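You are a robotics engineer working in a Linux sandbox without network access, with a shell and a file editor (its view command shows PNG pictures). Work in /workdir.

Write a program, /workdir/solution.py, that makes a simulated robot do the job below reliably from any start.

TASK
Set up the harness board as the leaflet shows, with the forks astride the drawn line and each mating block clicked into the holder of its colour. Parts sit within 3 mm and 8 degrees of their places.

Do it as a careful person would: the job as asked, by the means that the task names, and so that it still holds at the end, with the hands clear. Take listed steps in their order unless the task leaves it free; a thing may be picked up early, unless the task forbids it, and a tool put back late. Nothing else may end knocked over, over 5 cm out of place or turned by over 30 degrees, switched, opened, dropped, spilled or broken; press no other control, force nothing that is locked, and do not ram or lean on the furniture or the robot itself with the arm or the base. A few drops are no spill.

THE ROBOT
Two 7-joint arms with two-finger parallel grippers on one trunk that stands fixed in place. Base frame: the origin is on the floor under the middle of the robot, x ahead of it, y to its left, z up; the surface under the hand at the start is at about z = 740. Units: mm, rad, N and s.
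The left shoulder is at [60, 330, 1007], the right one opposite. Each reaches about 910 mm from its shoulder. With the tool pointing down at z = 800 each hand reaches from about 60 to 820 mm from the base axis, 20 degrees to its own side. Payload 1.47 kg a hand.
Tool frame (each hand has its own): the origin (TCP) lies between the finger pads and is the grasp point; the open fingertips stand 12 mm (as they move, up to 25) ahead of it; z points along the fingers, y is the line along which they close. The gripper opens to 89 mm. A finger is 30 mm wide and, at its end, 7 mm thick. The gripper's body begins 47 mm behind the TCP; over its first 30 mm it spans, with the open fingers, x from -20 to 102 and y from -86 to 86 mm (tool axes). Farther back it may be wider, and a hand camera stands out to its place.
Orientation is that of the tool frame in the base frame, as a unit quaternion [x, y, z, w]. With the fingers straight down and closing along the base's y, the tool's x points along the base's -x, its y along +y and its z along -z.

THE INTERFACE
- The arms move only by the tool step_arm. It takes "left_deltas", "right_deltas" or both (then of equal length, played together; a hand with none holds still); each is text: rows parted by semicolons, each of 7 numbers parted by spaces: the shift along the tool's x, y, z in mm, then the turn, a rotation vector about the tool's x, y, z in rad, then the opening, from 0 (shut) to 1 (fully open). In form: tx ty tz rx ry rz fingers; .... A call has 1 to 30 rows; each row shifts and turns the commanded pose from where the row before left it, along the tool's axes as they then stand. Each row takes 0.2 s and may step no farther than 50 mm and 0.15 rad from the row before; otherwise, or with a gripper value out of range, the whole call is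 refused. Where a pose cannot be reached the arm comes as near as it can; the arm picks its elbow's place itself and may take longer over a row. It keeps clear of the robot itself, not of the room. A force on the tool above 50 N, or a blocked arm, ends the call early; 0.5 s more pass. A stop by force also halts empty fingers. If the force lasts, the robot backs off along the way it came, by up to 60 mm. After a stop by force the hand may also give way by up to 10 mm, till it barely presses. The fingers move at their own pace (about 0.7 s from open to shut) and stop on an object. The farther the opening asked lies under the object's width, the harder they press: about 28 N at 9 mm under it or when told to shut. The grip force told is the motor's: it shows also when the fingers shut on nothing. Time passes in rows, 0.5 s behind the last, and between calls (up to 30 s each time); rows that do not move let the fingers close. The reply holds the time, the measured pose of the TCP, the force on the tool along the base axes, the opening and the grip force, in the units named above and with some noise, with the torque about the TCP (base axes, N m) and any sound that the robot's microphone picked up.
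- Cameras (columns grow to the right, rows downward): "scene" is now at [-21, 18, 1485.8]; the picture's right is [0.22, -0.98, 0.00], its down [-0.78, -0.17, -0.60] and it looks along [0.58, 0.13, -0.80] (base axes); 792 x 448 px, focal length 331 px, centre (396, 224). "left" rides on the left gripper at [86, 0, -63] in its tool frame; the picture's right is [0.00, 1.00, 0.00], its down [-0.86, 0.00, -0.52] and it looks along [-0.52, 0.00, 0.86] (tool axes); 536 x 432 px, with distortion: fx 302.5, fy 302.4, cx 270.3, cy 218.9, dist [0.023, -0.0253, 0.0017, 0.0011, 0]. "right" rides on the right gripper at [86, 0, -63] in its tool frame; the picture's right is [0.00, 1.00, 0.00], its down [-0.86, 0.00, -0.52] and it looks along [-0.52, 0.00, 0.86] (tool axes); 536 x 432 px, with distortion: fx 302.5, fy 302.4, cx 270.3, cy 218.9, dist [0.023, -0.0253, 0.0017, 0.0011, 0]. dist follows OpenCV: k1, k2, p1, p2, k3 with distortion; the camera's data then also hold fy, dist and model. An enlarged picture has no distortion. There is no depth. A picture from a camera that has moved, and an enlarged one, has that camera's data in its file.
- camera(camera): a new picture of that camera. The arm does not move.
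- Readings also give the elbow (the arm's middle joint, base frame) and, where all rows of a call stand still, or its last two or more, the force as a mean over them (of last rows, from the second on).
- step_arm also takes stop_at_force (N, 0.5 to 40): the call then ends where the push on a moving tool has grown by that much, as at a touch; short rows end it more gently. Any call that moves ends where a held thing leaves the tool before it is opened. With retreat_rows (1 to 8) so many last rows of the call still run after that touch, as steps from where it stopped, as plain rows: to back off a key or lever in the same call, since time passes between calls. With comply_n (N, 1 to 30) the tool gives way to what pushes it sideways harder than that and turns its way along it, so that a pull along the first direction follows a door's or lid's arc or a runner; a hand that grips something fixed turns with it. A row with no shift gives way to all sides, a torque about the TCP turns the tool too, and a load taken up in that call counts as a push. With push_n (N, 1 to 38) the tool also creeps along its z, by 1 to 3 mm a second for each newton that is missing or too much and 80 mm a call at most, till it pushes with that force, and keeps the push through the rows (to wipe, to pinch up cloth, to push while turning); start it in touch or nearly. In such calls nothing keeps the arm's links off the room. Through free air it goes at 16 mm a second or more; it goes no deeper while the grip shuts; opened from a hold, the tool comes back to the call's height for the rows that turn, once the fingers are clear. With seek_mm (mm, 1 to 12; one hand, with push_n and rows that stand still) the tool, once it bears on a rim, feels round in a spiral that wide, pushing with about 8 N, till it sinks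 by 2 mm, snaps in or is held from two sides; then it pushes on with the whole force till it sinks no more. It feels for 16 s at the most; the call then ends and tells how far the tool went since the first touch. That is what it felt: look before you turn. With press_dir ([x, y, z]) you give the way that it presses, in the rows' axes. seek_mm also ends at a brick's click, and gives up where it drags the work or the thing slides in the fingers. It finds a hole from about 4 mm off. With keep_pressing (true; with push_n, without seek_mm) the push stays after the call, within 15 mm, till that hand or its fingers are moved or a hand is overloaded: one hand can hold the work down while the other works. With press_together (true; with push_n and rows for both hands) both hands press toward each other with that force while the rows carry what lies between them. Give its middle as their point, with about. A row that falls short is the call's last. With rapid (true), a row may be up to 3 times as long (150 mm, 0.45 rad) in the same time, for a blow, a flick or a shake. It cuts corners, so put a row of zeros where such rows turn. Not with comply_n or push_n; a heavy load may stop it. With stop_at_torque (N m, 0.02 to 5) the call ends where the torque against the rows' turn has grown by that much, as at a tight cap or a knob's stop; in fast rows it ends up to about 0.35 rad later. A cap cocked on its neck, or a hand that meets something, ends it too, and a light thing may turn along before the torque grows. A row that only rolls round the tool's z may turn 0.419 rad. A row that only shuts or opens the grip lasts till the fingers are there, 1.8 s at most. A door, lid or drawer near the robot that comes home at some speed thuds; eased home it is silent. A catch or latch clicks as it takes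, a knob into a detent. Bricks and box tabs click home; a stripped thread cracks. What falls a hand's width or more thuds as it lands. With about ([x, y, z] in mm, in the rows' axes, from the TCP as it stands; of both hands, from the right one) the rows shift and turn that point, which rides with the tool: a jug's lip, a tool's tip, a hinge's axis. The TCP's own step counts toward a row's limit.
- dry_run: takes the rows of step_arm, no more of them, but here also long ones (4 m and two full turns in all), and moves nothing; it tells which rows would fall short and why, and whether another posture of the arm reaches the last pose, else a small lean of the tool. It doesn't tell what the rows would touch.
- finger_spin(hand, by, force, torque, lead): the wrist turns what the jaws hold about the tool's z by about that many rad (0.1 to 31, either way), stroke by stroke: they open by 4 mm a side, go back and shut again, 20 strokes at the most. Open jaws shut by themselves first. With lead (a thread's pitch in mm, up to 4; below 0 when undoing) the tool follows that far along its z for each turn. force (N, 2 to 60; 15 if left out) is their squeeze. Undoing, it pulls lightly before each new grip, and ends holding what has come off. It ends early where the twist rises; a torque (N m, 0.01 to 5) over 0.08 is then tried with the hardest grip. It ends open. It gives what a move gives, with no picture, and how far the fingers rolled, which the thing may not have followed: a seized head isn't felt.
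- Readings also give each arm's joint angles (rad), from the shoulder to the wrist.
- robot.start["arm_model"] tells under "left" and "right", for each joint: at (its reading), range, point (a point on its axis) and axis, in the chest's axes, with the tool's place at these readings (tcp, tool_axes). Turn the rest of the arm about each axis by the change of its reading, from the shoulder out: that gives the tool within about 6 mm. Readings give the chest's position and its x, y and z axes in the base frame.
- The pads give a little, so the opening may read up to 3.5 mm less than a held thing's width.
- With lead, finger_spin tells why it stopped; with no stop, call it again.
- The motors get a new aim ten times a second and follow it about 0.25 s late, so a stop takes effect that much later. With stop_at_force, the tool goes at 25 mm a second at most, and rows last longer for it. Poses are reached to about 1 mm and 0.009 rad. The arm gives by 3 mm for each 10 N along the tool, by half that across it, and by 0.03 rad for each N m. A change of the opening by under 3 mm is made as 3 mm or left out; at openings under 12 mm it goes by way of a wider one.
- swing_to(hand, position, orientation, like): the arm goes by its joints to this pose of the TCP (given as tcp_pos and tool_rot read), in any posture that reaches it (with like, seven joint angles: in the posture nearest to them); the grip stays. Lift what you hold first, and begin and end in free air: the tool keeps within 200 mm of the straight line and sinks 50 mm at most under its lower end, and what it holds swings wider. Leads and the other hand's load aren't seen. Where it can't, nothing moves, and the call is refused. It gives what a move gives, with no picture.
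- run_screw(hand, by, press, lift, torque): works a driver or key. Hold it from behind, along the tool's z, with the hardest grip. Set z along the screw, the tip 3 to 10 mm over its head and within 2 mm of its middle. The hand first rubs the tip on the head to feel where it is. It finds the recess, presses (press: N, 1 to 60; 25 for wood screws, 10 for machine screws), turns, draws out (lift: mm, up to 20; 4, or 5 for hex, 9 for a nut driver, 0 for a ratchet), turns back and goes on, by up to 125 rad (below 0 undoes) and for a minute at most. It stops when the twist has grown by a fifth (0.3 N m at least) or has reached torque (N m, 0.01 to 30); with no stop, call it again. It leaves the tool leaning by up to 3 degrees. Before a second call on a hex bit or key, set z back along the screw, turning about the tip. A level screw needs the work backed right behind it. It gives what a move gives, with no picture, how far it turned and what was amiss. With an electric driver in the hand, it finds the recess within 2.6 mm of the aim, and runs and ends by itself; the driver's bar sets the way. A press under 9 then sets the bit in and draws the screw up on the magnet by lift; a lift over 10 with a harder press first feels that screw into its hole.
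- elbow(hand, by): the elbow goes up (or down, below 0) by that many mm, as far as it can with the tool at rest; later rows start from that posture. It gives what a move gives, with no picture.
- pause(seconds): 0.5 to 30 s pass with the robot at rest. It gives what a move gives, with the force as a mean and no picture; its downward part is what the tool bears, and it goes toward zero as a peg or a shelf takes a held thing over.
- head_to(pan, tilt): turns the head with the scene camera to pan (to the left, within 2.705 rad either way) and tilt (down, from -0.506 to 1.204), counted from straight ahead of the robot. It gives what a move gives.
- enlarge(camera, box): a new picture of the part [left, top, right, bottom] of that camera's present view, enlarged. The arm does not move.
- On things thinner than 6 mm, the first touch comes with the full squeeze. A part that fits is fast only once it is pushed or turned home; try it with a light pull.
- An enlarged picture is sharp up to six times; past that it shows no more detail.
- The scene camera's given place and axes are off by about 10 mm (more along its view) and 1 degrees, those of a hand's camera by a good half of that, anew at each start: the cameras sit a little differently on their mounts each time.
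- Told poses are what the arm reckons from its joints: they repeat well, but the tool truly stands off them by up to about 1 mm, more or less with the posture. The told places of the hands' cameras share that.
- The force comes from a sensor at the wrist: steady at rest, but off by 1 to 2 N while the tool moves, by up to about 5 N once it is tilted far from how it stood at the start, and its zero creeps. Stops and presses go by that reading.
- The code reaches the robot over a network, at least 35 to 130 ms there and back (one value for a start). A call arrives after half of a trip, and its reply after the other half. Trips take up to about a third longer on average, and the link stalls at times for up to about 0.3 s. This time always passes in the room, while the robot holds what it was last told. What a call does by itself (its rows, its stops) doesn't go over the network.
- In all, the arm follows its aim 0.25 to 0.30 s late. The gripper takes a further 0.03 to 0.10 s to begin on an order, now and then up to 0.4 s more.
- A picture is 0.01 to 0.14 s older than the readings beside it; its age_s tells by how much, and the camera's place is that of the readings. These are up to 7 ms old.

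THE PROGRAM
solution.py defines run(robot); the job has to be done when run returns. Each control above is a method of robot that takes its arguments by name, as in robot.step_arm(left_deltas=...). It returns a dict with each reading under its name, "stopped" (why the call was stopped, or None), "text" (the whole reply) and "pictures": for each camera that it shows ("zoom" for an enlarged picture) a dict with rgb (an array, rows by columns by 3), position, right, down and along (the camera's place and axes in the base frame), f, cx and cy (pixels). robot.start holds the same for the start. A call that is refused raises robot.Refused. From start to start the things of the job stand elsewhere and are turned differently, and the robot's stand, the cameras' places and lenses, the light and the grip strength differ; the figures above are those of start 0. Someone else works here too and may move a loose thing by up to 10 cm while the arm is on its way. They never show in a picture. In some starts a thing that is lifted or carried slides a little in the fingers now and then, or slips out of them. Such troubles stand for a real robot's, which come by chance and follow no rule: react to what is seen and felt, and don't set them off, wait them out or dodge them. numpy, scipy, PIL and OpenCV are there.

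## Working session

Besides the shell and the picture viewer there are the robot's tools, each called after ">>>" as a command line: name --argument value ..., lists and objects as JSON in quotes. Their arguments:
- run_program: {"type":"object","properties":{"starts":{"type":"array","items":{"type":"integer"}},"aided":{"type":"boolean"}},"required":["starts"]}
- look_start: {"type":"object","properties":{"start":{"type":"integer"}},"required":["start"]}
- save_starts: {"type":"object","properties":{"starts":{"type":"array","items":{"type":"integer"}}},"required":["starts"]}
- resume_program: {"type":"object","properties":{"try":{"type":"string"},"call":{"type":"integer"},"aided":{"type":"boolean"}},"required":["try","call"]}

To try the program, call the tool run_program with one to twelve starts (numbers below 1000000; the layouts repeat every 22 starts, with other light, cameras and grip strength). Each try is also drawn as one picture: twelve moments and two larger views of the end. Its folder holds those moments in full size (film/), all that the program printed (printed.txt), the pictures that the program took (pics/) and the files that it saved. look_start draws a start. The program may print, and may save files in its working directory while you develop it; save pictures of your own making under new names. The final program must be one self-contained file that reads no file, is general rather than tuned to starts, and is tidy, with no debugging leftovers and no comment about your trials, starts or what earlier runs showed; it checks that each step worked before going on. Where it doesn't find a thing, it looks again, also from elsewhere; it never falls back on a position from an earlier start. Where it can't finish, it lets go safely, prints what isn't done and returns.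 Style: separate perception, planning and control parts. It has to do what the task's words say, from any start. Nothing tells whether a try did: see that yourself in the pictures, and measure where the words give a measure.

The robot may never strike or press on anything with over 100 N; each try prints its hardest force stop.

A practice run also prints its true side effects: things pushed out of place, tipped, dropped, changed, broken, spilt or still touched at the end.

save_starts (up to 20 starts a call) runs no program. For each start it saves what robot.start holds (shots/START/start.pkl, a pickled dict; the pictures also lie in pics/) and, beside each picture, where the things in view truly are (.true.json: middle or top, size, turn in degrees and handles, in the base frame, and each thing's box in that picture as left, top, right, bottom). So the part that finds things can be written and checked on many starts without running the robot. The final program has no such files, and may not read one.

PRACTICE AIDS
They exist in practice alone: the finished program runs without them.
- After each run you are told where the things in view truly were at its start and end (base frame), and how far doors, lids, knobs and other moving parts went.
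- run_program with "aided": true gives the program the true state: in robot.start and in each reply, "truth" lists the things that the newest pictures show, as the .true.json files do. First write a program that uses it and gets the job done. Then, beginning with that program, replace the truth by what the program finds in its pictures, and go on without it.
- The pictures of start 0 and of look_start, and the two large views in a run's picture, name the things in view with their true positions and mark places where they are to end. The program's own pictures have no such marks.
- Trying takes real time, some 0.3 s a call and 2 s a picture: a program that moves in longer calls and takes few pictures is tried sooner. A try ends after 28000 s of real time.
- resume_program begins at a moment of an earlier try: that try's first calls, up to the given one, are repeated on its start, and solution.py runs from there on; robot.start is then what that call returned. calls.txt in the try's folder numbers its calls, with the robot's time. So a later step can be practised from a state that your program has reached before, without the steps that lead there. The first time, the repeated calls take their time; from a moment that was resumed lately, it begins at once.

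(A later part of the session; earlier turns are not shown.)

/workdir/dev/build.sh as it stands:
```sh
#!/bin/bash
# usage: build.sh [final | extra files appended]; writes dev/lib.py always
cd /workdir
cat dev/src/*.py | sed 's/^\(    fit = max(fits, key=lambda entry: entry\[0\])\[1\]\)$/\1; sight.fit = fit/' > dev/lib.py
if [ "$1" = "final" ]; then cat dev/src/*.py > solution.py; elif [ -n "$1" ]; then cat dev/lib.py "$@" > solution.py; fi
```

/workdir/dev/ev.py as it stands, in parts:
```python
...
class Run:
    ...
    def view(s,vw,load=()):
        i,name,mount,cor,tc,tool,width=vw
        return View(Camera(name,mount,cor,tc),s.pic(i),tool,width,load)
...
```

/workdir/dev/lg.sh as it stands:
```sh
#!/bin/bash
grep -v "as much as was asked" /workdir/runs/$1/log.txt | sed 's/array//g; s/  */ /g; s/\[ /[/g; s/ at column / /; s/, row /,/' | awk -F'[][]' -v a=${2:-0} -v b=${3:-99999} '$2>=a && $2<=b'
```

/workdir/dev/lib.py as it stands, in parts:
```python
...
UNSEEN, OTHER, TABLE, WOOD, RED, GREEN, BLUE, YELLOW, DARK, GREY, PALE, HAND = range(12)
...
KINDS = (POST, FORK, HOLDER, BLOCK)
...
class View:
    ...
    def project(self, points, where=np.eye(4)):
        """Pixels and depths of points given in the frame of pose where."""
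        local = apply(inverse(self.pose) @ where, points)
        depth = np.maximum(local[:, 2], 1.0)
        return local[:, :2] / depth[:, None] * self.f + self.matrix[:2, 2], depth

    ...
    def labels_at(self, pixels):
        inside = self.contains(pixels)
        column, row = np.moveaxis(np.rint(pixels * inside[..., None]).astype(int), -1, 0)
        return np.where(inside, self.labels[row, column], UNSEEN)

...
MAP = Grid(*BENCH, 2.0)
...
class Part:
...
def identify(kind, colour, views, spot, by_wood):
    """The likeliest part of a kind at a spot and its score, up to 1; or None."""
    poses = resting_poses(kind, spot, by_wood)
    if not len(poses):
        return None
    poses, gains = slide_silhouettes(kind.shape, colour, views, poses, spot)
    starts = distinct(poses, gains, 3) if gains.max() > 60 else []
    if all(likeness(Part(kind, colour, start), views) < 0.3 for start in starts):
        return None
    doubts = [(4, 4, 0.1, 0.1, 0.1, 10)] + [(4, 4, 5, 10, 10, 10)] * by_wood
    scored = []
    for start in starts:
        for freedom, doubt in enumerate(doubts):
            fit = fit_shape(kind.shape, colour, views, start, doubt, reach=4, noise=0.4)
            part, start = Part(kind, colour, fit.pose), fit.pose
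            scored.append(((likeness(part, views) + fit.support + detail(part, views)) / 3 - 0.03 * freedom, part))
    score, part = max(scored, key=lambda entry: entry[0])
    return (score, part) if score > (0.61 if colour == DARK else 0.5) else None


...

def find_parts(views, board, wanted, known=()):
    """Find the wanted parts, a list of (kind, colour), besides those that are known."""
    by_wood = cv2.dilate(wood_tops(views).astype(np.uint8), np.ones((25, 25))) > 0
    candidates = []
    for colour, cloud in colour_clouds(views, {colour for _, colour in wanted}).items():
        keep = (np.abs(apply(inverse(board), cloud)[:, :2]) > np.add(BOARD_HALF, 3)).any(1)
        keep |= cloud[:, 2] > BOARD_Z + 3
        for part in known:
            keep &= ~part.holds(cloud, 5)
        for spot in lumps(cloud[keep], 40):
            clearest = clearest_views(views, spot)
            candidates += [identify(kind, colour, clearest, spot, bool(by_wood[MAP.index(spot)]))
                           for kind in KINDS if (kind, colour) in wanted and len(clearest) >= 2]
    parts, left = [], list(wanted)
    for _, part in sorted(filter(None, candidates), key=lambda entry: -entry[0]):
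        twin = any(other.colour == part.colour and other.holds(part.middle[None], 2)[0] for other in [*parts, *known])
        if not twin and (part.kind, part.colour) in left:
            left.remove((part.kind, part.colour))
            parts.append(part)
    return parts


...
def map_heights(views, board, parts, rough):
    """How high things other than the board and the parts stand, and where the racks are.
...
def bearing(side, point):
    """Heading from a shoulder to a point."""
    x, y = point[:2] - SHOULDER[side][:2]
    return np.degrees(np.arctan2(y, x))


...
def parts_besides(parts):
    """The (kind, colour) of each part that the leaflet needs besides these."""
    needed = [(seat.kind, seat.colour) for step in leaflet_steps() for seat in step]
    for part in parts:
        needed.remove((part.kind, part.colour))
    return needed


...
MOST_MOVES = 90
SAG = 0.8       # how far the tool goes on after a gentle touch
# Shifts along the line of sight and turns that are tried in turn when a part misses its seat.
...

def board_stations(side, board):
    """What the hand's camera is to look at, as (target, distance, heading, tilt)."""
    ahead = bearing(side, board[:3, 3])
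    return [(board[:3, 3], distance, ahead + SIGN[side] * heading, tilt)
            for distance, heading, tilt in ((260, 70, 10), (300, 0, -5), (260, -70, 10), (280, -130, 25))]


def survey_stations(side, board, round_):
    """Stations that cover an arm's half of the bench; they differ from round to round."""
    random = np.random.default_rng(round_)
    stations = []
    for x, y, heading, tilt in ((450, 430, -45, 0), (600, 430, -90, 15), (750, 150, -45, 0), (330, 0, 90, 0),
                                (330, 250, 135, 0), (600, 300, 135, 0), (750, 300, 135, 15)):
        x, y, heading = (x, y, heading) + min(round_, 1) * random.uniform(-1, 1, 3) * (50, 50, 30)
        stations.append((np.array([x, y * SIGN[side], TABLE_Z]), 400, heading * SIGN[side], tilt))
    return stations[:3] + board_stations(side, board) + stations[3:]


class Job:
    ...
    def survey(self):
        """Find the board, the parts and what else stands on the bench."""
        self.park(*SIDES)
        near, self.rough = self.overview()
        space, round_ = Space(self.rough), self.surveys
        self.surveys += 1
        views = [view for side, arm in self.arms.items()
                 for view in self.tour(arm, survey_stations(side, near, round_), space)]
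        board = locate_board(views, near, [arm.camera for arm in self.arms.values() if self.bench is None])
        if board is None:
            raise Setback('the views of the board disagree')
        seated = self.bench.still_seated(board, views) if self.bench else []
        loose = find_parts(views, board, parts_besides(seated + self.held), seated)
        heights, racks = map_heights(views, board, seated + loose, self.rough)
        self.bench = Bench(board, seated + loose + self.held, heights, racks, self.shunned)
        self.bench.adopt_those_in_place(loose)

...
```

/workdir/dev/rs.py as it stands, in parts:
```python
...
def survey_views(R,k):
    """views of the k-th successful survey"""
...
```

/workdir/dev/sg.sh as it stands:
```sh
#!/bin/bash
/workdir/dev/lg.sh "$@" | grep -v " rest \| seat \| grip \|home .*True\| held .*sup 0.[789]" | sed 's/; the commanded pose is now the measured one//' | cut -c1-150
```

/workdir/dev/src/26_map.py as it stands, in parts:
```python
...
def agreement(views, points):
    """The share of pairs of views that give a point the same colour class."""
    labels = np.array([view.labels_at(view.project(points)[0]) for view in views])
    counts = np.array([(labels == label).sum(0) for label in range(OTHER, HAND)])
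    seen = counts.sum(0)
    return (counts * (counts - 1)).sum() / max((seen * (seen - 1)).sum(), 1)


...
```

```bash
cd /workdir/dev && export OMP_NUM_THREADS=1 OPENBLAS_NUM_THREADS=1; python - <<'E'
def sub(p,a,b):
    s=open(p).read(); assert s.count(a)==1,(a,s.count(a)); open(p,'w').write(s.replace(a,b))
P='src/24_parts.py'
sub(P,'''    """The likeliest part of a kind at a spot and its score, up to 1; or None."""''','''    """The likeliest part of a kind at a spot, and by how much its score exceeds that of a doubtful one; or None."""''')
sub(P,"    return (score, part) if score > (0.61 if colour == DARK else 0.5) else None\n","    return score - (0.61 if colour == DARK else 0.5), part\n")
sub(P,'''def find_parts(views, board, wanted, known=()):
    """Find the wanted parts, a list of (kind, colour), besides those that are known."""
''','''def find_parts(views, board, wanted, known=(), leniency=0.0):
    """Find the wanted parts, a list of (kind, colour), besides those that are known; leniency admits doubtful ones."""
''')
sub(P,"    for _, part in sorted(filter(None, candidates)","    for merit, part in sorted(filter(None, candidates)")
sub(P,"        if not twin and (part.kind, part.colour) in left:","        if merit > -leniency and not twin and (part.kind, part.colour) in left:")
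J='src/70_job.py'
sub(J,'''def board_stations(side, board):
    """What the hand's camera is to look at, as (target, distance, heading, tilt)."""
    ahead = bearing(side, board[:3, 3])
''','''def board_stations(side, board, veer=0.0):
    """What the hand's camera is to look at, as (target, distance, heading, tilt)."""
    ahead = bearing(side, board[:3, 3]) + veer
''')
sub(J,"    return stations[:3] + board_stations(side, board) + stations[3:]\n","    return stations[:3] + board_stations(side, board, min(round_, 1) * random.uniform(-25, 25)) + stations[3:]\n")
sub(J,"        loose = find_parts(views, board, parts_besides(seated + self.held), seated)\n",
"        leniency = LENIENCY * max(self.dead_ends.values(), default=0)\n        loose = find_parts(views, board, parts_besides(seated + self.held), seated, leniency)\n")
sub(J,"SAG = 0.8       # how far","LENIENCY = 0.03  # by how much less a part has to look like one after each dead end\nSAG = 0.8        # how far")
E
./build.sh; sed -n '/^def plan_viewpoint/,/^def /p' src/40_space.py; cat > t52.py <<'E'
from rs import *
import lib
vals=[]
def agreement2(views, points):
    labels = np.array([view.labels_at(view.project(points)[0]) for view in views]); out=[]
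    for L in (np.where(labels==GREY,OTHER,labels),labels):
        counts = np.array([(L == label).sum(0) for label in range(OTHER, HAND)]); seen = counts.sum(0)
        out.append(round(float((counts * (counts - 1)).sum() / max((seen * (seen - 1)).sum(), 1)),2))
    vals.append(tuple(out)); return out[1]
lib.agreement=agreement2
def job(d):
    R=Run(d); e,V=survey_views(R,0); vals.clear()
    map_heights(V,e[2],[Part(KINDS[k],c,W,s) for k,c,W,s in e[3]],np.full(MAP.size,1100,np.float32))
    return d[-3:],list(vals)
from multiprocessing import Pool
with Pool(2) as P:
    for r in P.imap(job,sorted(glob.glob('/workdir/runs/03[014]*'))): print(*r,end=' | ')
E
python t52.py; echo; ./sg.sh 034_start215 | grep -B32 -A12 "does not go in" | cut -c1-140
```

```text
def plan_viewpoint(side, mount, target, distance, heading, tilt, space, cloud):
    """A tool pose from which the hand's camera looks at target about as wished, or None."""
    tools, wishes = [], []
    for swing, lift, farther in product((0, 25, -25, 50, -50), (0, 15, -15, 30), (0, 50, 110)):
        tool = tool_pose((0, 0, 0), heading + swing, tilt + lift)
        spot = apply(tool @ mount, np.array([[0, -0.12, 1]]) * (distance + farther))[0]
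        tools.append(shift(*(target - spot)) @ tool)
        wishes.append(abs(swing) / 25 + abs(lift) / 20 + farther / 40)
    tools = np.array(tools)
    costs = best_postures(side, tools, space)[1] + wishes
    costs[space.clearance(tools, cloud, 25) < 25] = np.inf
    return tools[costs.argmin()] if np.isfinite(costs.min()) else None


def bearing(side, point):
100 [(0.43, 0.43), (0.83, 0.83), (0.8, 0.77)] | 101 [(0.41, 0.41), (0.83, 0.83), (0.81, 0.78)] | 102 [(0.32, 0.32), (0.84, 0.84), (0.7, 0.65)] | 103 [(0.37, 0.37), (0.75, 0.72), (0.86, 0.86)] | 104 [(0.17, 0.17), (0.84, 0.84), (0.68, 0.65)] | 105 [(0.86, 0.86)] | 106 [(0.41, 0.41), (0.82, 0.8), (0.82, 0.81)] | 107 [(0.38, 0.38), (0.85, 0.85), (0.76, 0.74)] | 108 [(0.38, 0.38), (0.81, 0.8), (0.87, 0.87)] | 109 [(0.0, 0.0), (0.87, 0.87)] | 110 [(0.0, 0.0), (0.9, 0.9)] | 111 [(0.36, 0.36), (0.84, 0.84), (0.82, 0.81)] | 112 [(0.0, 0.0), (0.85, 0.85), (0.71, 0.68)] | 113 [(0.33, 0.33), (0.79, 0.79), (0.72, 0.7)] | 114 [(0.3, 0.3), (0.84, 0.84), (0.82, 0.79)] | 115 [(0.35, 0.35), (0.85, 0.85), (0.84, 0.81)] | 116 [(0.89, 0.89)] | 117 [(0.2, 0.2), (0.8, 0.76), (0.8, 0.8)] | 118 [(0.34, 0.34), (0.78, 0.76), (0.8, 0.8)] | 119 [(0.54, 0.54), (0.85, 0.85), (0.81, 0.79)] | 120 [(0.26, 0.21), (0.87, 0.87), (0.7, 0.66)] | 121 [(0.37, 0.37), (0.85, 0.85), (0.77, 0.75)] | 211 [(0.46, 0.46), (0.81, 0.81), (0.77, 0.74)] | 212 [(0.35, 0.35), (0.85, 0.85), (0.85, 0.83)] | 213 [(0.4, 0.4), (0.76, 0.74), (0.88, 0.88)] | 214 [(0.67, 0.67), (0.87, 0.87)] | 215 [(0.85, 0.85)] | 216 [(0.3, 0.3), (0.82, 0.79), (0.85, 0.85)] | 217 [(0.47, 0.47), (0.86, 0.86), (0.8, 0.79)] | 218 [(0.24, 0.21), (0.88, 0.88), (0.81, 0.79)] | 
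[252] PLAN fork [463.7 332.5 770.9] fork 3,2 left w 26 tilt -0>0 final cost 0.9
[271] PUSH fork w 26 tilt 0 short 1.7 False
[274] PLAN fork [744.7 443.8 770.9] fork 4,3 left w 26 tilt -0>-0 final cost 1.2
[290] SPOIL shift
[293] feel 12 left 20.2
[293] PUSH fork w 26 tilt 0 short 15.0 False
[298] PUSH fork w 26 tilt -0 short 0.5 False
[301] PLAN fork [864.4 432.7 770.9] fork 1,2 left w 12 tilt 39>39 final cost 7.8
[313] held fork (([867.1, 431. , 862.2]), ([-3.5, -0. , -0.4, 0. , -0. , 0. ])) sup 1.00 
[318] held fork (([686.7, 170.5, 862.8]), ([-0.3, 0. , -0.6, 0. , -0. , -0. ])) sup 1.00 
[320] held fork (([686.4, 170.9, 798.4]), ([0.2, 0. , -1. , -0. , -0. , 0. ])) sup 1.00 
[320] SPOIL spin
[323] feel 12 left 19.5
[323] PUSH fork w 12 tilt 39 short 14.3 False
[329] feel 12 left 19.2
[329] PUSH fork w 12 tilt 39 short 14.0 False
[335] feel 12 left 18.8
[335] PUSH fork w 12 tilt 52 short 13.6 False
[338] held fork (([686.4, 169.6, 787.7]), ([-0.4, 0.1, -12.7, 0. , -0. , 0. ])) sup 1.00 
[341] feel 12 left 20.2
[341] PUSH fork w 12 tilt 52 short 15.0 False
[347] feel 12 left 19.3
[347] PUSH fork w 12 tilt 52 short 14.1 False
[350] held fork (([689.4, 172. , 797.2]), ([-2.5, -0.4, -2.4, -0. , -0. , 0. ])) sup 1.00 
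[353] feel 12 left 19.0
[353] PUSH fork w 12 tilt 52 short 13.8 False
[356] held fork (([685.7, 170.2, 790.7]), ([0.6, 0.1, -7.7, -0. , -0. , 0. ])) sup 1.00 
[359] feel 12 left 19.1
[359] PUSH fork w 12 tilt 52 short 13.9 False
[362] held fork (([687.3, 170.7, 789.3]), ([-0. , 0.1, -9.9, 0. , 0. , 0. ])) sup 1.00 
[365] feel 12 left 19.3
[365] PUSH fork w 12 tilt 52 short 14.1 False
[366] SETBACK the fork 1,2 does not go in
[372] feel 3 left 9.7
[435] SURVEY [686.6 90.5 760. -0. -0. -90. ] 15 parts, 7 loose
[435] PLAN fork [429.2 347.3 751.6] fork 1,2 left w 12 tilt 63>-13 final cost 6.4
[454] SPOIL spin
[457] feel 12 left 17.9
[457] PUSH fork w 12 tilt -13 short 12.7 False
[462] PUSH fork w 12 tilt -13 short 1.0 False
[465] PLAN holder [515.5 28.7 754.9] blue holder 6,0.5 right w 56 tilt -26>-26 final cost 3.6
[480] held holder (([515.5, 28.8, 847.2]), ([0.2, -0.9, 0.6, -0.2, 0. , -0.2])) sup 1.00 
[486] SPOIL spin
[489] feel 12 left 19.9
[489] PUSH holder w 56 tilt -26 short 14.7 False
```

```bash
cd /workdir/dev && ./sg.sh 034_start216 | grep -B14 -A8 "no way on" | cut -c1-140; python - <<'E'
import glob,re,collections
c=collections.Counter()
for f in sorted(glob.glob('/workdir/runs/034*/log.txt')):
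    n=0;sp=None;k=None
    for l in list(open(f))+['PLAN']:
        if 'PLAN' in l:
            if n: c[sp,k,n]+=1
            n=0;sp=None
        if 'SPOIL' in l: sp=l.split()[-1]
        if 'PUSH' in l: n+=1;k=l.split()[2]
for k in sorted(c,key=str): print(k,c[k],end='; ')
E
```

```text
[216] PUSH fork w 26 tilt 12 short 1.3 False
[219] PLAN fork [446.8 169.7 770.9] fork 2,1 left w 26 tilt 0>0 final cost 0.9
[240] SPOIL spin
[243] feel 12 left 19.1
[243] PUSH fork w 26 tilt -0 short 13.9 False
[248] PUSH fork w 26 tilt 1 short 2.0 False
[251] PLAN fork [522. 363.6 771. ] fork 3,2 left w 26 tilt -0>-0 final cost 0.9
[270] PUSH fork w 26 tilt 1 short 1.5 False
[273] PLAN fork [795. 283.9 770.9] fork 4,3 left w 26 tilt 13>13 final cost 1.7
[289] SPOIL shift
[292] feel 12 left 22.9
[292] PUSH fork w 26 tilt 13 short 17.7 False
[297] PUSH fork w 26 tilt 12 short 0.3 False
[300] PLAN fork [702. 377.5 747.4] fork 1,2 left w 26 tilt -3>-3 [420. 150.9 748.8] cost 7.7
[311] SETBACK there is no way on with a fork
[313] feel 3 left 9.6
[375] SURVEY [644. 42.8 760. 0. 0. -83.2] 15 parts, 7 loose
[375] PLAN fork [702.1 376.5 747.4] fork 1,2 left w 26 tilt 3>3 [420. 150.9 748.8] cost 7.7
[394] feel 3 left 6.3
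[396] PLAN fork [420. 120. 747.4] fork 1,2 left w 26 tilt 67>-26 final cost 4.0
[413] SPOIL spin
[416] feel 12 left 18.2
[416] PUSH fork w 26 tilt -26 short 13.0 False
('shift', 'block', 1) 2; ('shift', 'block', 2) 13; ('shift', 'fork', 1) 1; ('shift', 'fork', 2) 7; ('shift', 'post', 1) 3; ('shift', 'post', 2) 12; ('shift', 'post', 4) 1; ('spin', 'block', 2) 7; ('spin', 'block', 4) 1; ('spin', 'fork', 2) 23; ('spin', 'fork', 8) 1; ('spin', 'holder', 2) 16; ('spin', 'holder', 4) 1; (None, 'block', 1) 1; (None, 'fork', 1) 8; (None, 'holder', 1) 7; (None, 'post', 1) 16; 
```

```bash
cd /workdir/dev && python - <<'E'
def sub(p,a,b):
    s=open(p).read(); assert s.count(a)==1,(a,s.count(a)); open(p,'w').write(s.replace(a,b))
sub('src/26_map.py',"""    counts = np.array([(labels == label).sum(0) for label in range(OTHER, HAND)])
""","""    labels[labels == GREY] = OTHER
    counts = np.array([(labels == label).sum(0) for label in range(OTHER, HAND)])
""")
E
./build.sh dev/rec.py; cd ..; python -c "import solution; print('ok')"; awk 'length>120' dev/src/*.py; grep -n head_to runs/034_start212/calls.txt
```

```text
ok
6:6 16.7 s head_to
254:254 481.9 s head_to
369:369 667.7 s head_to
430:430 768.7 s head_to
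489:489 867.7 s head_to
669:669 1165.9 s head_to
```

>>> resume_program --try "034_start212" --call 368 --aided false

```text
start 212: the program ran to its end; ended at 1225 s after 330 calls; force stops 0; side effects: none; picture: runs/035_start212/film.png
truly, at the start (base frame, mm): harness board middle [584.0, 44.0, 750.0], turned -90.0 degrees; wire fork middle [673.0, 374.0, 771.0], turned -20.0 degrees; wire fork middle [757.0, 336.0, 771.0], turned 138.0 degrees; wire fork middle [365.0, 210.0, 771.0], turned 16.0 degrees; wire fork middle [418.0, 40.0, 771.0], turned -35.0 degrees; wire fork middle [719.0, 131.0, 771.0], turned 3.0 degrees; corner post middle [402.0, 284.0, 770.0], turned 110.0 degrees; corner post middle [423.0, 131.0, 770.0], turned -158.0 degrees; corner post middle [533.0, 388.0, 770.0], turned -173.0 degrees; corner post middle [363.0, 127.0, 770.0], turned 74.0 degrees; green holder middle [474.0, -336.0, 755.0], turned -144.0 degrees; red holder middle [409.0, -55.0, 755.0], turned 175.0 degrees; blue holder middle [411.0, -172.0, 755.0], turned -44.0 degrees; green mating block middle [477.0, -275.0, 749.0], turned 11.0 degrees; red mating block middle [570.0, -307.0, 749.0], turned -159.0 degrees; blue mating block middle [673.0, -294.0, 749.0], turned -100.0 degrees
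truly, at the end (base frame, mm): harness board middle [584.0, 44.0, 750.0], turned -91.0 degrees; wire fork middle [624.0, 84.0, 777.0], turned 89.0 degrees; wire fork middle [584.0, 44.0, 777.0], turned 179.0 degrees; wire fork middle [585.0, 124.0, 777.0], turned 179.0 degrees; wire fork middle [623.0, -37.0, 777.0], turned 0.0 degrees; wire fork middle [543.0, 4.0, 777.0], turned 90.0 degrees; corner post middle [584.0, 84.0, 776.0], turned -178.0 degrees; corner post middle [665.0, 163.0, 776.0], turned -180.0 degrees; corner post middle [664.0, 83.0, 776.0], turned 177.0 degrees; corner post middle [583.0, 4.0, 776.0], turned -93.0 degrees; green holder middle [503.0, -15.0, 761.0], turned 90.0 degrees; red holder middle [565.0, 164.0, 761.0], turned 0.0 degrees; blue holder middle [643.0, -77.0, 761.0], turned 0.0 degrees; green mating block middle [503.0, -15.0, 780.0], turned 90.0 degrees; red mating block middle [565.0, 164.0, 780.0], turned 0.0 degrees; blue mating block middle [643.0, -77.0, 780.0], turned 180.0 degrees
Setback: the left hand met something.
The board is set up.
calls 328 real 530 in robot 461
```

>>> run_program --starts '[219,220,221,222,223,224,225,226,227,228,229,230]' --aided false

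```text
start 219: the program ran to its end; ended at 1001 s after 579 calls; force stops 0; side effects: none; picture: runs/036_start219/film.png
truly, at the start (base frame, mm): harness board middle [587.0, 90.0, 750.0], turned -90.0 degrees; wire fork middle [346.0, 132.0, 771.0], turned 48.0 degrees; wire fork middle [416.0, 291.0, 771.0], turned 96.0 degrees; wire fork middle [454.0, 65.0, 771.0], turned -99.0 degrees; wire fork middle [419.0, 214.0, 771.0], turned 139.0 degrees; wire fork middle [427.0, 136.0, 771.0], turned 21.0 degrees; corner post middle [430.0, 408.0, 770.0], turned -44.0 degrees; corner post middle [776.0, 327.0, 770.0], turned -177.0 degrees; corner post middle [752.0, 183.0, 770.0], turned -3.0 degrees; corner post middle [579.0, 427.0, 770.0], turned -170.0 degrees; green holder middle [371.0, -36.0, 755.0], turned -179.0 degrees; red holder middle [670.0, -279.0, 755.0], turned 87.0 degrees; blue holder middle [755.0, -281.0, 755.0], turned -141.0 degrees; green mating block middle [587.0, -238.0, 749.0], turned 120.0 degrees; red mating block middle [729.0, 77.0, 749.0], turned 124.0 degrees; blue mating block middle [389.0, -121.0, 749.0], turned 30.0 degrees
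truly, at the end (base frame, mm): harness board middle [587.0, 90.0, 750.0], turned -90.0 degrees; wire fork middle [587.0, 90.0, 777.0], turned 179.0 degrees; wire fork middle [547.0, 50.0, 777.0], turned 90.0 degrees; wire fork middle [627.0, 10.0, 777.0], turned 0.0 degrees; wire fork middle [587.0, 170.0, 777.0], turned 180.0 degrees; wire fork middle [627.0, 130.0, 777.0], turned -90.0 degrees; corner post middle [667.0, 210.0, 776.0], turned 90.0 degrees; corner post middle [587.0, 50.0, 776.0], turned 89.0 degrees; corner post middle [587.0, 130.0, 776.0], turned 179.0 degrees; corner post middle [667.0, 130.0, 776.0], turned 90.0 degrees; green holder middle [507.0, 30.0, 761.0], turned -90.0 degrees; red holder middle [567.0, 210.0, 761.0], turned 0.0 degrees; blue holder middle [647.0, -30.0, 761.0], turned 0.0 degrees; green mating block middle [507.0, 30.0, 780.0], turned 90.0 degrees; red mating block middle [567.0, 210.0, 780.0], turned 0.0 degrees; blue mating block middle [647.0, -30.0, 780.0], turned -180.0 degrees
Setback: the right hand was stopped as it rose.
The board is set up.
calls 580 real 1334 in robot 889

start 220: the program ran to its end; ended at 868 s after 504 calls; force stops 0; side effects: none; picture: runs/036_start220/film.png
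truly, at the start (base frame, mm): harness board middle [524.0, 71.0, 750.0], turned 169.0 degrees; wire fork middle [714.0, 413.0, 771.0], turned 70.0 degrees; wire fork middle [461.0, 428.0, 771.0], turned 162.0 degrees; wire fork middle [636.0, 433.0, 771.0], turned 2.0 degrees; wire fork middle [332.0, 281.0, 771.0], turned 0.0 degrees; wire fork middle [771.0, 409.0, 771.0], turned 12.0 degrees; corner post middle [441.0, 281.0, 770.0], turned -82.0 degrees; corner post middle [890.0, 388.0, 770.0], turned 47.0 degrees; corner post middle [746.0, 234.0, 770.0], turned -166.0 degrees; corner post middle [508.0, 266.0, 770.0], turned -112.0 degrees; green holder middle [458.0, -100.0, 755.0], turned 141.0 degrees; red holder middle [846.0, -183.0, 755.0], turned -164.0 degrees; blue holder middle [782.0, -173.0, 755.0], turned 98.0 degrees; green mating block middle [626.0, -302.0, 749.0], turned -32.0 degrees; red mating block middle [557.0, -250.0, 749.0], turned 56.0 degrees; blue mating block middle [738.0, -289.0, 749.0], turned -126.0 degrees
truly, at the end (base frame, mm): harness board middle [524.0, 71.0, 750.0], turned 169.0 degrees; wire fork middle [492.0, 117.0, 777.0], turned -11.0 degrees; wire fork middle [603.0, 55.0, 777.0], turned -101.0 degrees; wire fork middle [524.0, 70.0, 777.0], turned 79.0 degrees; wire fork middle [555.0, 24.0, 777.0], turned 168.0 degrees; wire fork middle [438.0, 47.0, 777.0], turned 79.0 degrees; corner post middle [548.0, -16.0, 776.0], turned -99.0 degrees; corner post middle [485.0, 78.0, 776.0], turned 170.0 degrees; corner post middle [563.0, 63.0, 776.0], turned -104.0 degrees; corner post middle [627.0, -31.0, 776.0], turned 80.0 degrees; green holder middle [480.0, 161.0, 761.0], turned -11.0 degrees; red holder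 middle [646.0, 67.0, 761.0], turned 79.0 degrees; blue holder middle [395.0, 35.0, 761.0], turned -101.0 degrees; green mating block middle [480.0, 161.0, 780.0], turned -11.0 degrees; red mating block middle [646.0, 67.0, 780.0], turned -101.0 degrees; blue mating block middle [395.0, 35.0, 780.0], turned 79.0 degrees
The board is set up.
calls 505 real 1220 in robot 798

start 221: the program ran to its end; ended at 1089 s after 648 calls; force stops 0; side effects: none; picture: runs/036_start221/film.png
truly, at the start (base frame, mm): harness board middle [525.0, -101.0, 750.0], turned 1.0 degrees; wire fork middle [516.0, 62.0, 747.0], turned -26.0 degrees; wire fork middle [440.0, 174.0, 771.0], turned 96.0 degrees; wire fork middle [731.0, 58.0, 771.0], turned 175.0 degrees; wire fork middle [424.0, 79.0, 771.0], turned 15.0 degrees; wire fork middle [518.0, 305.0, 771.0], turned 85.0 degrees; corner post middle [275.0, 51.0, 770.0], turned 124.0 degrees; corner post middle [771.0, 187.0, 770.0], turned 145.0 degrees; corner post middle [641.0, 259.0, 770.0], turned 23.0 degrees; corner post middle [377.0, 37.0, 770.0], turned -117.0 degrees; green holder middle [798.0, -403.0, 755.0], turned 29.0 degrees; red holder middle [562.0, -506.0, 755.0], turned 141.0 degrees; blue holder middle [421.0, -277.0, 755.0], turned -65.0 degrees; green mating block middle [432.0, -357.0, 749.0], turned 0.0 degrees; red mating block middle [673.0, -358.0, 749.0], turned 175.0 degrees; blue mating block middle [547.0, -424.0, 749.0], turned 27.0 degrees
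truly, at the end (base frame, mm): harness board middle [525.0, -101.0, 750.0], turned 1.0 degrees; wire fork middle [445.0, -103.0, 777.0], turned 91.0 degrees; wire fork middle [566.0, -140.0, 777.0], turned 1.0 degrees; wire fork middle [484.0, -62.0, 777.0], turned 1.0 degrees; wire fork middle [604.0, -59.0, 777.0], turned 91.0 degrees; wire fork middle [525.0, -101.0, 777.0], turned 91.0 degrees; corner post middle [484.0, -22.0, 776.0], turned -179.0 degrees; corner post middle [404.0, -24.0, 776.0], turned 0.0 degrees; corner post middle [565.0, -100.0, 776.0], turned -180.0 degrees; corner post middle [485.0, -102.0, 776.0], turned 92.0 degrees; green holder middle [587.0, -180.0, 761.0], turned -178.0 degrees; red holder middle [405.0, -124.0, 761.0], turned 91.0 degrees; blue holder middle [644.0, -39.0, 761.0], turned -89.0 degrees; green mating block middle [587.0, -180.0, 780.0], turned -178.0 degrees; red mating block middle [405.0, -124.0, 780.0], turned 91.0 degrees; blue mating block middle [644.0, -39.0, 780.0], turned -89.0 degrees
Setback: the fingers missed a holder.
The board is set up.
calls 649 real 1450 in robot 973

start 222: the program ran to its end; ended at 823 s after 473 calls; force stops 0; side effects: none; picture: runs/036_start222/film.png
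truly, at the start (base frame, mm): harness board middle [604.0, 75.0, 750.0], turned -92.0 degrees; wire fork middle [373.0, 393.0, 771.0], turned -3.0 degrees; wire fork middle [438.0, 100.0, 771.0], turned 101.0 degrees; wire fork middle [738.0, 332.0, 771.0], turned 168.0 degrees; wire fork middle [356.0, 214.0, 771.0], turned -30.0 degrees; wire fork middle [692.0, 269.0, 771.0], turned 62.0 degrees; corner post middle [636.0, 417.0, 770.0], turned 102.0 degrees; corner post middle [744.0, 229.0, 770.0], turned -25.0 degrees; corner post middle [448.0, 175.0, 770.0], turned 137.0 degrees; corner post middle [520.0, 455.0, 770.0], turned -120.0 degrees; green holder middle [765.0, -187.0, 758.0], turned -43.0 degrees; red holder middle [425.0, -47.0, 755.0], turned -114.0 degrees; blue holder middle [372.0, 59.0, 755.0], turned -18.0 degrees; green mating block middle [304.0, -56.0, 749.0], turned 129.0 degrees; red mating block middle [431.0, -122.0, 749.0], turned 39.0 degrees; blue mating block middle [690.0, -276.0, 749.0], turned -100.0 degrees
truly, at the end (base frame, mm): harness board middle [604.0, 75.0, 750.0], turned -92.0 degrees; wire fork middle [606.0, 155.0, 777.0], turned -1.0 degrees; wire fork middle [642.0, -6.0, 777.0], turned -1.0 degrees; wire fork middle [562.0, 37.0, 777.0], turned -91.0 degrees; wire fork middle [604.0, 75.0, 777.0], turned -3.0 degrees; wire fork middle [645.0, 114.0, 777.0], turned -92.0 degrees; corner post middle [687.0, 193.0, 776.0], turned -2.0 degrees; corner post middle [605.0, 115.0, 776.0], turned 179.0 degrees; corner post middle [603.0, 35.0, 776.0], turned -91.0 degrees; corner post middle [685.0, 113.0, 776.0], turned 92.0 degrees; green holder middle [522.0, 17.0, 761.0], turned 88.0 degrees; red holder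 middle [587.0, 195.0, 761.0], turned 178.0 degrees; blue holder middle [660.0, -47.0, 761.0], turned 178.0 degrees; green mating block middle [522.0, 17.0, 780.0], turned 88.0 degrees; red mating block middle [587.0, 195.0, 780.0], turned -2.0 degrees; blue mating block middle [660.0, -47.0, 780.0], turned 178.0 degrees
The board is set up.
calls 474 real 1167 in robot 759

start 223: the program ran to its end; ended at 1003 s after 544 calls; force stops 0; side effects: none; picture: runs/036_start223/film.png
truly, at the start (base frame, mm): harness board middle [587.0, -60.0, 750.0], turned -90.0 degrees; wire fork middle [412.0, 32.0, 771.0], turned -5.0 degrees; wire fork middle [309.0, -55.0, 771.0], turned 127.0 degrees; wire fork middle [417.0, -76.0, 771.0], turned -176.0 degrees; wire fork middle [730.0, -98.0, 771.0], turned 103.0 degrees; wire fork middle [673.0, 283.0, 771.0], turned -89.0 degrees; corner post middle [354.0, 171.0, 770.0], turned -116.0 degrees; corner post middle [611.0, 246.0, 770.0], turned 40.0 degrees; corner post middle [513.0, 270.0, 770.0], turned -76.0 degrees; corner post middle [743.0, 54.0, 770.0], turned -158.0 degrees; green holder middle [784.0, -335.0, 755.0], turned -67.0 degrees; red holder middle [516.0, -385.0, 753.0], turned -176.0 degrees; blue holder middle [362.0, -360.0, 753.0], turned 128.0 degrees; green mating block middle [727.0, -168.0, 749.0], turned 28.0 degrees; red mating block middle [598.0, -408.0, 749.0], turned 33.0 degrees; blue mating block middle [401.0, -132.0, 749.0], turned -48.0 degrees
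truly, at the end (base frame, mm): harness board middle [587.0, -60.0, 750.0], turned -90.0 degrees; wire fork middle [587.0, 20.0, 777.0], turned 0.0 degrees; wire fork middle [587.0, -60.0, 777.0], turned 1.0 degrees; wire fork middle [627.0, -140.0, 777.0], turned 0.0 degrees; wire fork middle [547.0, -100.0, 777.0], turned -90.0 degrees; wire fork middle [627.0, -20.0, 777.0], turned -90.0 degrees; corner post middle [667.0, -20.0, 776.0], turned 0.0 degrees; corner post middle [587.0, -20.0, 776.0], turned 4.0 degrees; corner post middle [667.0, 60.0, 776.0], turned 0.0 degrees; corner post middle [587.0, -100.0, 776.0], turned -176.0 degrees; green holder middle [507.0, -120.0, 761.0], turned -90.0 degrees; red holder middle [567.0, 60.0, 761.0], turned 180.0 degrees; blue holder middle [647.0, -180.0, 761.0], turned 0.0 degrees; green mating block middle [507.0, -120.0, 780.0], turned 90.0 degrees; red mating block middle [567.0, 60.0, 780.0], turned 180.0 degrees; blue mating block middle [647.0, -180.0, 780.0], turned 179.0 degrees
The board is set up.
calls 545 real 1330 in robot 887

start 224: the program ran to its end; ended at 990 s after 565 calls; force stops 0; side effects: none; picture: runs/036_start224/film.png
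truly, at the start (base frame, mm): harness board middle [488.0, 66.0, 750.0], turned -1.0 degrees; wire fork middle [557.0, 205.0, 771.0], turned -131.0 degrees; wire fork middle [376.0, 248.0, 771.0], turned -87.0 degrees; wire fork middle [688.0, 378.0, 771.0], turned -178.0 degrees; wire fork middle [720.0, 209.0, 771.0], turned 10.0 degrees; wire fork middle [729.0, 324.0, 771.0], turned -177.0 degrees; corner post middle [508.0, 387.0, 770.0], turned -64.0 degrees; corner post middle [814.0, 314.0, 770.0], turned -164.0 degrees; corner post middle [636.0, 365.0, 770.0], turned -48.0 degrees; corner post middle [439.0, 264.0, 770.0], turned 46.0 degrees; green holder middle [434.0, -223.0, 755.0], turned -95.0 degrees; red holder middle [457.0, -91.0, 755.0], turned 123.0 degrees; blue holder middle [556.0, -315.0, 755.0], turned 110.0 degrees; green mating block middle [704.0, -315.0, 749.0], turned -119.0 degrees; red mating block middle [711.0, -84.0, 749.0], turned -134.0 degrees; blue mating block middle [641.0, -280.0, 749.0], turned -177.0 degrees
truly, at the end (base frame, mm): harness board middle [489.0, 66.0, 750.0], turned -1.0 degrees; wire fork middle [528.0, 25.0, 777.0], turned 179.0 degrees; wire fork middle [570.0, 105.0, 777.0], turned 88.0 degrees; wire fork middle [489.0, 67.0, 777.0], turned 88.0 degrees; wire fork middle [409.0, 68.0, 777.0], turned 88.0 degrees; wire fork middle [449.0, 107.0, 777.0], turned -2.0 degrees; corner post middle [528.0, 65.0, 776.0], turned 89.0 degrees; corner post middle [370.0, 149.0, 776.0], turned 88.0 degrees; corner post middle [450.0, 147.0, 776.0], turned 179.0 degrees; corner post middle [449.0, 67.0, 776.0], turned -2.0 degrees; green holder middle [547.0, -15.0, 761.0], turned -1.0 degrees; red holder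 middle [368.0, 50.0, 761.0], turned 89.0 degrees; blue holder middle [610.0, 123.0, 761.0], turned 88.0 degrees; green mating block middle [547.0, -15.0, 780.0], turned 179.0 degrees; red mating block middle [368.0, 50.0, 780.0], turned 88.0 degrees; blue mating block middle [610.0, 123.0, 780.0], turned -92.0 degrees
Setback: the right arm was stopped on its way.
The board is set up.
calls 566 real 1316 in robot 887

start 225: the program ran to its end; ended at 853 s after 493 calls; force stops 0; side effects: none; picture: runs/036_start225/film.png
truly, at the start (base frame, mm): harness board middle [579.0, 117.0, 750.0], turned -91.0 degrees; wire fork middle [499.0, 454.0, 771.0], turned 104.0 degrees; wire fork middle [379.0, 336.0, 771.0], turned 32.0 degrees; wire fork middle [741.0, 344.0, 771.0], turned 153.0 degrees; wire fork middle [435.0, 294.0, 771.0], turned -62.0 degrees; wire fork middle [372.0, 64.0, 771.0], turned -25.0 degrees; corner post middle [646.0, 425.0, 770.0], turned -62.0 degrees; corner post middle [424.0, 188.0, 770.0], turned 86.0 degrees; corner post middle [404.0, 439.0, 770.0], turned -34.0 degrees; corner post middle [724.0, 132.0, 770.0], turned -43.0 degrees; green holder middle [482.0, -336.0, 755.0], turned -94.0 degrees; red holder middle [692.0, -297.0, 755.0], turned -127.0 degrees; blue holder middle [799.0, -175.0, 755.0], turned -2.0 degrees; green mating block middle [720.0, 43.0, 749.0], turned -150.0 degrees; red mating block middle [304.0, 27.0, 749.0], turned -131.0 degrees; blue mating block middle [686.0, -224.0, 749.0], turned -43.0 degrees
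truly, at the end (base frame, mm): harness board middle [579.0, 117.0, 750.0], turned -91.0 degrees; wire fork middle [620.0, 155.0, 777.0], turned 89.0 degrees; wire fork middle [538.0, 77.0, 777.0], turned 89.0 degrees; wire fork middle [581.0, 197.0, 777.0], turned -1.0 degrees; wire fork middle [579.0, 117.0, 777.0], turned -1.0 degrees; wire fork middle [617.0, 36.0, 777.0], turned 179.0 degrees; corner post middle [660.0, 155.0, 776.0], turned 91.0 degrees; corner post middle [662.0, 235.0, 776.0], turned -90.0 degrees; corner post middle [578.0, 77.0, 776.0], turned 87.0 degrees; corner post middle [580.0, 157.0, 776.0], turned -94.0 degrees; green holder middle [498.0, 59.0, 761.0], turned -91.0 degrees; red holder middle [562.0, 237.0, 761.0], turned -2.0 degrees; blue holder middle [636.0, -4.0, 761.0], turned -2.0 degrees; green mating block middle [498.0, 59.0, 780.0], turned 89.0 degrees; red mating block middle [562.0, 237.0, 780.0], turned 178.0 degrees; blue mating block middle [636.0, -4.0, 780.0], turned 179.0 degrees
The board is set up.
calls 494 real 1178 in robot 780

start 226: the program ran to its end; ended at 1094 s after 611 calls; force stops 0; side effects: none; picture: runs/036_start226/film.png
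truly, at the start (base frame, mm): harness board middle [687.0, 90.0, 750.0], turned -90.0 degrees; wire fork middle [822.0, 264.0, 771.0], turned 16.0 degrees; wire fork middle [624.0, 432.0, 771.0], turned 54.0 degrees; wire fork middle [769.0, 416.0, 771.0], turned -144.0 degrees; wire fork middle [427.0, 226.0, 771.0], turned -132.0 degrees; wire fork middle [723.0, 433.0, 771.0], turned 73.0 degrees; corner post middle [540.0, 261.0, 770.0], turned -125.0 degrees; corner post middle [494.0, 147.0, 770.0], turned 136.0 degrees; corner post middle [842.0, 319.0, 770.0], turned 54.0 degrees; corner post middle [493.0, 311.0, 770.0], turned -107.0 degrees; green holder middle [451.0, 34.0, 755.0], turned 81.0 degrees; red holder middle [487.0, -169.0, 755.0], turned 83.0 degrees; blue holder middle [591.0, -245.0, 755.0], turned -142.0 degrees; green mating block middle [833.0, 47.0, 749.0], turned -119.0 degrees; red mating block middle [832.0, -260.0, 749.0], turned 105.0 degrees; blue mating block middle [503.0, -27.0, 749.0], turned 25.0 degrees
truly, at the end (base frame, mm): harness board middle [686.0, 90.0, 750.0], turned -90.0 degrees; wire fork middle [687.0, 170.0, 777.0], turned 0.0 degrees; wire fork middle [727.0, 130.0, 777.0], turned 90.0 degrees; wire fork middle [646.0, 50.0, 777.0], turned -90.0 degrees; wire fork middle [726.0, 10.0, 777.0], turned 0.0 degrees; wire fork middle [687.0, 90.0, 777.0], turned -179.0 degrees; corner post middle [767.0, 210.0, 776.0], turned 91.0 degrees; corner post middle [767.0, 130.0, 776.0], turned -91.0 degrees; corner post middle [687.0, 50.0, 776.0], turned -1.0 degrees; corner post middle [686.0, 130.0, 776.0], turned 179.0 degrees; green holder middle [606.0, 30.0, 761.0], turned 90.0 degrees; red holder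 middle [667.0, 210.0, 761.0], turned 0.0 degrees; blue holder middle [746.0, -30.0, 761.0], turned -180.0 degrees; green mating block middle [606.0, 30.0, 780.0], turned 90.0 degrees; red mating block middle [667.0, 210.0, 780.0], turned 0.0 degrees; blue mating block middle [746.0, -30.0, 780.0], turned -180.0 degrees
Setback: the left arm was stopped on its way.
The board is set up.
calls 612 real 1454 in robot 974

start 227: the program ran to its end; ended at 1215 s after 694 calls; force stops 0; side effects: none; picture: runs/036_start227/film.png
truly, at the start (base frame, mm): harness board middle [509.0, 74.0, 750.0], turned 1.0 degrees; wire fork middle [517.0, 231.0, 771.0], turned 14.0 degrees; wire fork middle [404.0, 343.0, 771.0], turned -159.0 degrees; wire fork middle [578.0, 448.0, 771.0], turned -105.0 degrees; wire fork middle [620.0, 408.0, 771.0], turned 138.0 degrees; wire fork middle [688.0, 214.0, 771.0], turned -43.0 degrees; corner post middle [744.0, 79.0, 770.0], turned 136.0 degrees; corner post middle [392.0, 240.0, 770.0], turned 111.0 degrees; corner post middle [378.0, 295.0, 770.0], turned 141.0 degrees; corner post middle [743.0, 194.0, 770.0], turned -165.0 degrees; green holder middle [411.0, -80.0, 755.0], turned 5.0 degrees; red holder middle [539.0, -345.0, 755.0], turned -46.0 degrees; blue holder middle [640.0, -219.0, 755.0], turned 27.0 degrees; green mating block middle [607.0, -299.0, 749.0], turned -59.0 degrees; red mating block middle [744.0, 22.0, 749.0], turned -135.0 degrees; blue mating block middle [319.0, -28.0, 749.0], turned 54.0 degrees
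truly, at the end (base frame, mm): harness board middle [509.0, 74.0, 750.0], turned 1.0 degrees; wire fork middle [588.0, 116.0, 777.0], turned 92.0 degrees; wire fork middle [429.0, 72.0, 777.0], turned 91.0 degrees; wire fork middle [509.0, 75.0, 777.0], turned -89.0 degrees; wire fork middle [468.0, 113.0, 777.0], turned 1.0 degrees; wire fork middle [550.0, 35.0, 777.0], turned -178.0 degrees; corner post middle [387.0, 151.0, 776.0], turned -87.0 degrees; corner post middle [549.0, 75.0, 776.0], turned 2.0 degrees; corner post middle [467.0, 153.0, 776.0], turned 180.0 degrees; corner post middle [469.0, 73.0, 776.0], turned 5.0 degrees; green holder middle [571.0, -4.0, 761.0], turned -179.0 degrees; red holder middle [390.0, 52.0, 761.0], turned -89.0 degrees; blue holder middle [628.0, 138.0, 761.0], turned -89.0 degrees; green mating block middle [571.0, -4.0, 780.0], turned -179.0 degrees; red mating block middle [390.0, 52.0, 780.0], turned 91.0 degrees; blue mating block middle [628.0, 138.0, 780.0], turned -89.0 degrees
Setback: the left hand was stopped as it rose.
Setback: the right hand met something.
The board is set up.
calls 695 real 1512 in robot 1042

start 228: the program ran to its end; ended at 1288 s after 725 calls; force stops 0; side effects: none; picture: runs/036_start228/film.png
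truly, at the start (base frame, mm): harness board middle [587.0, -60.0, 750.0], turned -90.0 degrees; wire fork middle [750.0, 91.0, 771.0], turned -14.0 degrees; wire fork middle [413.0, 189.0, 771.0], turned -32.0 degrees; wire fork middle [735.0, 225.0, 771.0], turned 68.0 degrees; wire fork middle [583.0, 335.0, 752.0], turned -92.0 degrees; wire fork middle [750.0, 48.0, 771.0], turned -78.0 degrees; corner post middle [562.0, 277.0, 750.0], turned 61.0 degrees; corner post middle [433.0, 8.0, 770.0], turned -96.0 degrees; corner post middle [374.0, 40.0, 770.0], turned 139.0 degrees; corner post middle [402.0, 230.0, 770.0], turned 178.0 degrees; green holder middle [535.0, -396.0, 755.0], turned -167.0 degrees; red holder middle [730.0, -82.0, 755.0], turned -127.0 degrees; blue holder middle [404.0, -108.0, 755.0], turned -131.0 degrees; green mating block middle [774.0, -330.0, 749.0], turned -148.0 degrees; red mating block middle [746.0, -178.0, 749.0], turned 12.0 degrees; blue mating block middle [428.0, -419.0, 749.0], turned 125.0 degrees
truly, at the end (base frame, mm): harness board middle [587.0, -60.0, 750.0], turned -90.0 degrees; wire fork middle [627.0, -139.0, 777.0], turned 0.0 degrees; wire fork middle [627.0, -20.0, 777.0], turned -90.0 degrees; wire fork middle [587.0, 20.0, 777.0], turned 0.0 degrees; wire fork middle [587.0, -60.0, 777.0], turned -180.0 degrees; wire fork middle [547.0, -100.0, 777.0], turned -89.0 degrees; corner post middle [587.0, -100.0, 776.0], turned 179.0 degrees; corner post middle [667.0, -20.0, 776.0], turned -90.0 degrees; corner post middle [667.0, 60.0, 776.0], turned -88.0 degrees; corner post middle [587.0, -20.0, 776.0], turned -90.0 degrees; green holder middle [507.0, -120.0, 761.0], turned 90.0 degrees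; red holder middle [567.0, 60.0, 761.0], turned 0.0 degrees; blue holder middle [647.0, -180.0, 761.0], turned 0.0 degrees; green mating block middle [507.0, -120.0, 780.0], turned 90.0 degrees; red mating block middle [567.0, 60.0, 780.0], turned 0.0 degrees; blue mating block middle [647.0, -180.0, 780.0], turned -180.0 degrees
Setback: the left arm was stopped on its way.
The board is set up.
calls 726 real 1585 in robot 1060

start 229: the program ran to its end; ended at 997 s after 576 calls; force stops 0; side effects: none; picture: runs/036_start229/film.png
truly, at the start (base frame, mm): harness board middle [593.0, 7.0, 750.0], turned -89.0 degrees; wire fork middle [408.0, 145.0, 771.0], turned 159.0 degrees; wire fork middle [659.0, 344.0, 771.0], turned -74.0 degrees; wire fork middle [357.0, 113.0, 771.0], turned 150.0 degrees; wire fork middle [411.0, 24.0, 771.0], turned -63.0 degrees; wire fork middle [559.0, 327.0, 771.0], turned 48.0 degrees; corner post middle [439.0, -79.0, 770.0], turned 100.0 degrees; corner post middle [790.0, 242.0, 770.0], turned -89.0 degrees; corner post middle [714.0, 325.0, 770.0], turned -96.0 degrees; corner post middle [734.0, 91.0, 770.0], turned 10.0 degrees; green holder middle [411.0, -198.0, 755.0], turned 167.0 degrees; red holder middle [544.0, -354.0, 755.0], turned 102.0 degrees; blue holder middle [617.0, -369.0, 755.0], turned -9.0 degrees; green mating block middle [770.0, -340.0, 749.0], turned -125.0 degrees; red mating block middle [734.0, 6.0, 749.0], turned 80.0 degrees; blue mating block middle [446.0, -134.0, 749.0], turned -114.0 degrees
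truly, at the end (base frame, mm): harness board middle [593.0, 7.0, 750.0], turned -89.0 degrees; wire fork middle [592.0, 87.0, 777.0], turned 2.0 degrees; wire fork middle [633.0, 48.0, 777.0], turned -89.0 degrees; wire fork middle [554.0, -34.0, 777.0], turned 91.0 degrees; wire fork middle [635.0, -72.0, 777.0], turned 2.0 degrees; wire fork middle [594.0, 7.0, 777.0], turned -179.0 degrees; corner post middle [673.0, 48.0, 776.0], turned 2.0 degrees; corner post middle [593.0, 47.0, 776.0], turned -178.0 degrees; corner post middle [671.0, 128.0, 776.0], turned -179.0 degrees; corner post middle [595.0, -33.0, 776.0], turned -90.0 degrees; green holder middle [515.0, -55.0, 761.0], turned 91.0 degrees; red holder middle [571.0, 126.0, 761.0], turned 1.0 degrees; blue holder middle [656.0, -112.0, 761.0], turned -179.0 degrees; green mating block middle [515.0, -55.0, 780.0], turned -89.0 degrees; red mating block middle [571.0, 126.0, 780.0], turned 1.0 degrees; blue mating block middle [656.0, -112.0, 780.0], turned 1.0 degrees
Setback: the fingers missed a block.
The board is set up.
calls 577 real 1293 in robot 870

start 230: the program ran to its end; ended at 1388 s after 802 calls; force stops 0; side effects: none; picture: runs/036_start230/film.png
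truly, at the start (base frame, mm): harness board middle [637.0, 40.0, 750.0], turned -90.0 degrees; wire fork middle [766.0, 352.0, 771.0], turned 79.0 degrees; wire fork middle [482.0, 277.0, 771.0], turned 164.0 degrees; wire fork middle [475.0, 123.0, 771.0], turned 16.0 degrees; wire fork middle [662.0, 375.0, 771.0], turned -154.0 degrees; wire fork middle [390.0, 344.0, 771.0], turned 109.0 degrees; corner post middle [577.0, 359.0, 770.0], turned 111.0 degrees; corner post middle [771.0, 189.0, 770.0], turned -50.0 degrees; corner post middle [779.0, 98.0, 770.0], turned -103.0 degrees; corner post middle [720.0, 403.0, 770.0], turned 27.0 degrees; green holder middle [778.0, -186.0, 755.0], turned 128.0 degrees; red holder middle [432.0, -189.0, 755.0], turned 72.0 degrees; blue holder middle [516.0, -347.0, 755.0], turned -100.0 degrees; green mating block middle [505.0, -275.0, 749.0], turned 18.0 degrees; red mating block middle [692.0, -281.0, 749.0], turned 30.0 degrees; blue mating block middle [588.0, -305.0, 749.0], turned -177.0 degrees
truly, at the end (base frame, mm): harness board middle [637.0, 40.0, 750.0], turned -90.0 degrees; wire fork middle [597.0, 0.0, 777.0], turned 90.0 degrees; wire fork middle [677.0, 80.0, 777.0], turned 91.0 degrees; wire fork middle [677.0, -40.0, 777.0], turned 180.0 degrees; wire fork middle [637.0, 120.0, 777.0], turned 180.0 degrees; wire fork middle [637.0, 40.0, 777.0], turned 180.0 degrees; corner post middle [637.0, 80.0, 776.0], turned 179.0 degrees; corner post middle [717.0, 160.0, 776.0], turned -90.0 degrees; corner post middle [637.0, 0.0, 776.0], turned -179.0 degrees; corner post middle [717.0, 80.0, 776.0], turned 1.0 degrees; green holder middle [557.0, -20.0, 761.0], turned -90.0 degrees; red holder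 middle [617.0, 160.0, 761.0], turned 0.0 degrees; blue holder middle [697.0, -80.0, 761.0], turned 0.0 degrees; green mating block middle [557.0, -20.0, 780.0], turned 90.0 degrees; red mating block middle [617.0, 160.0, 780.0], turned 0.0 degrees; blue mating block middle [697.0, -80.0, 780.0], turned 180.0 degrees
Setback: the left hand was stopped as it rose.
Setback: the right arm was stopped on its way.
Setback: the right hand met something.
The board is set up.
calls 803 real 1643 in robot 1136
```

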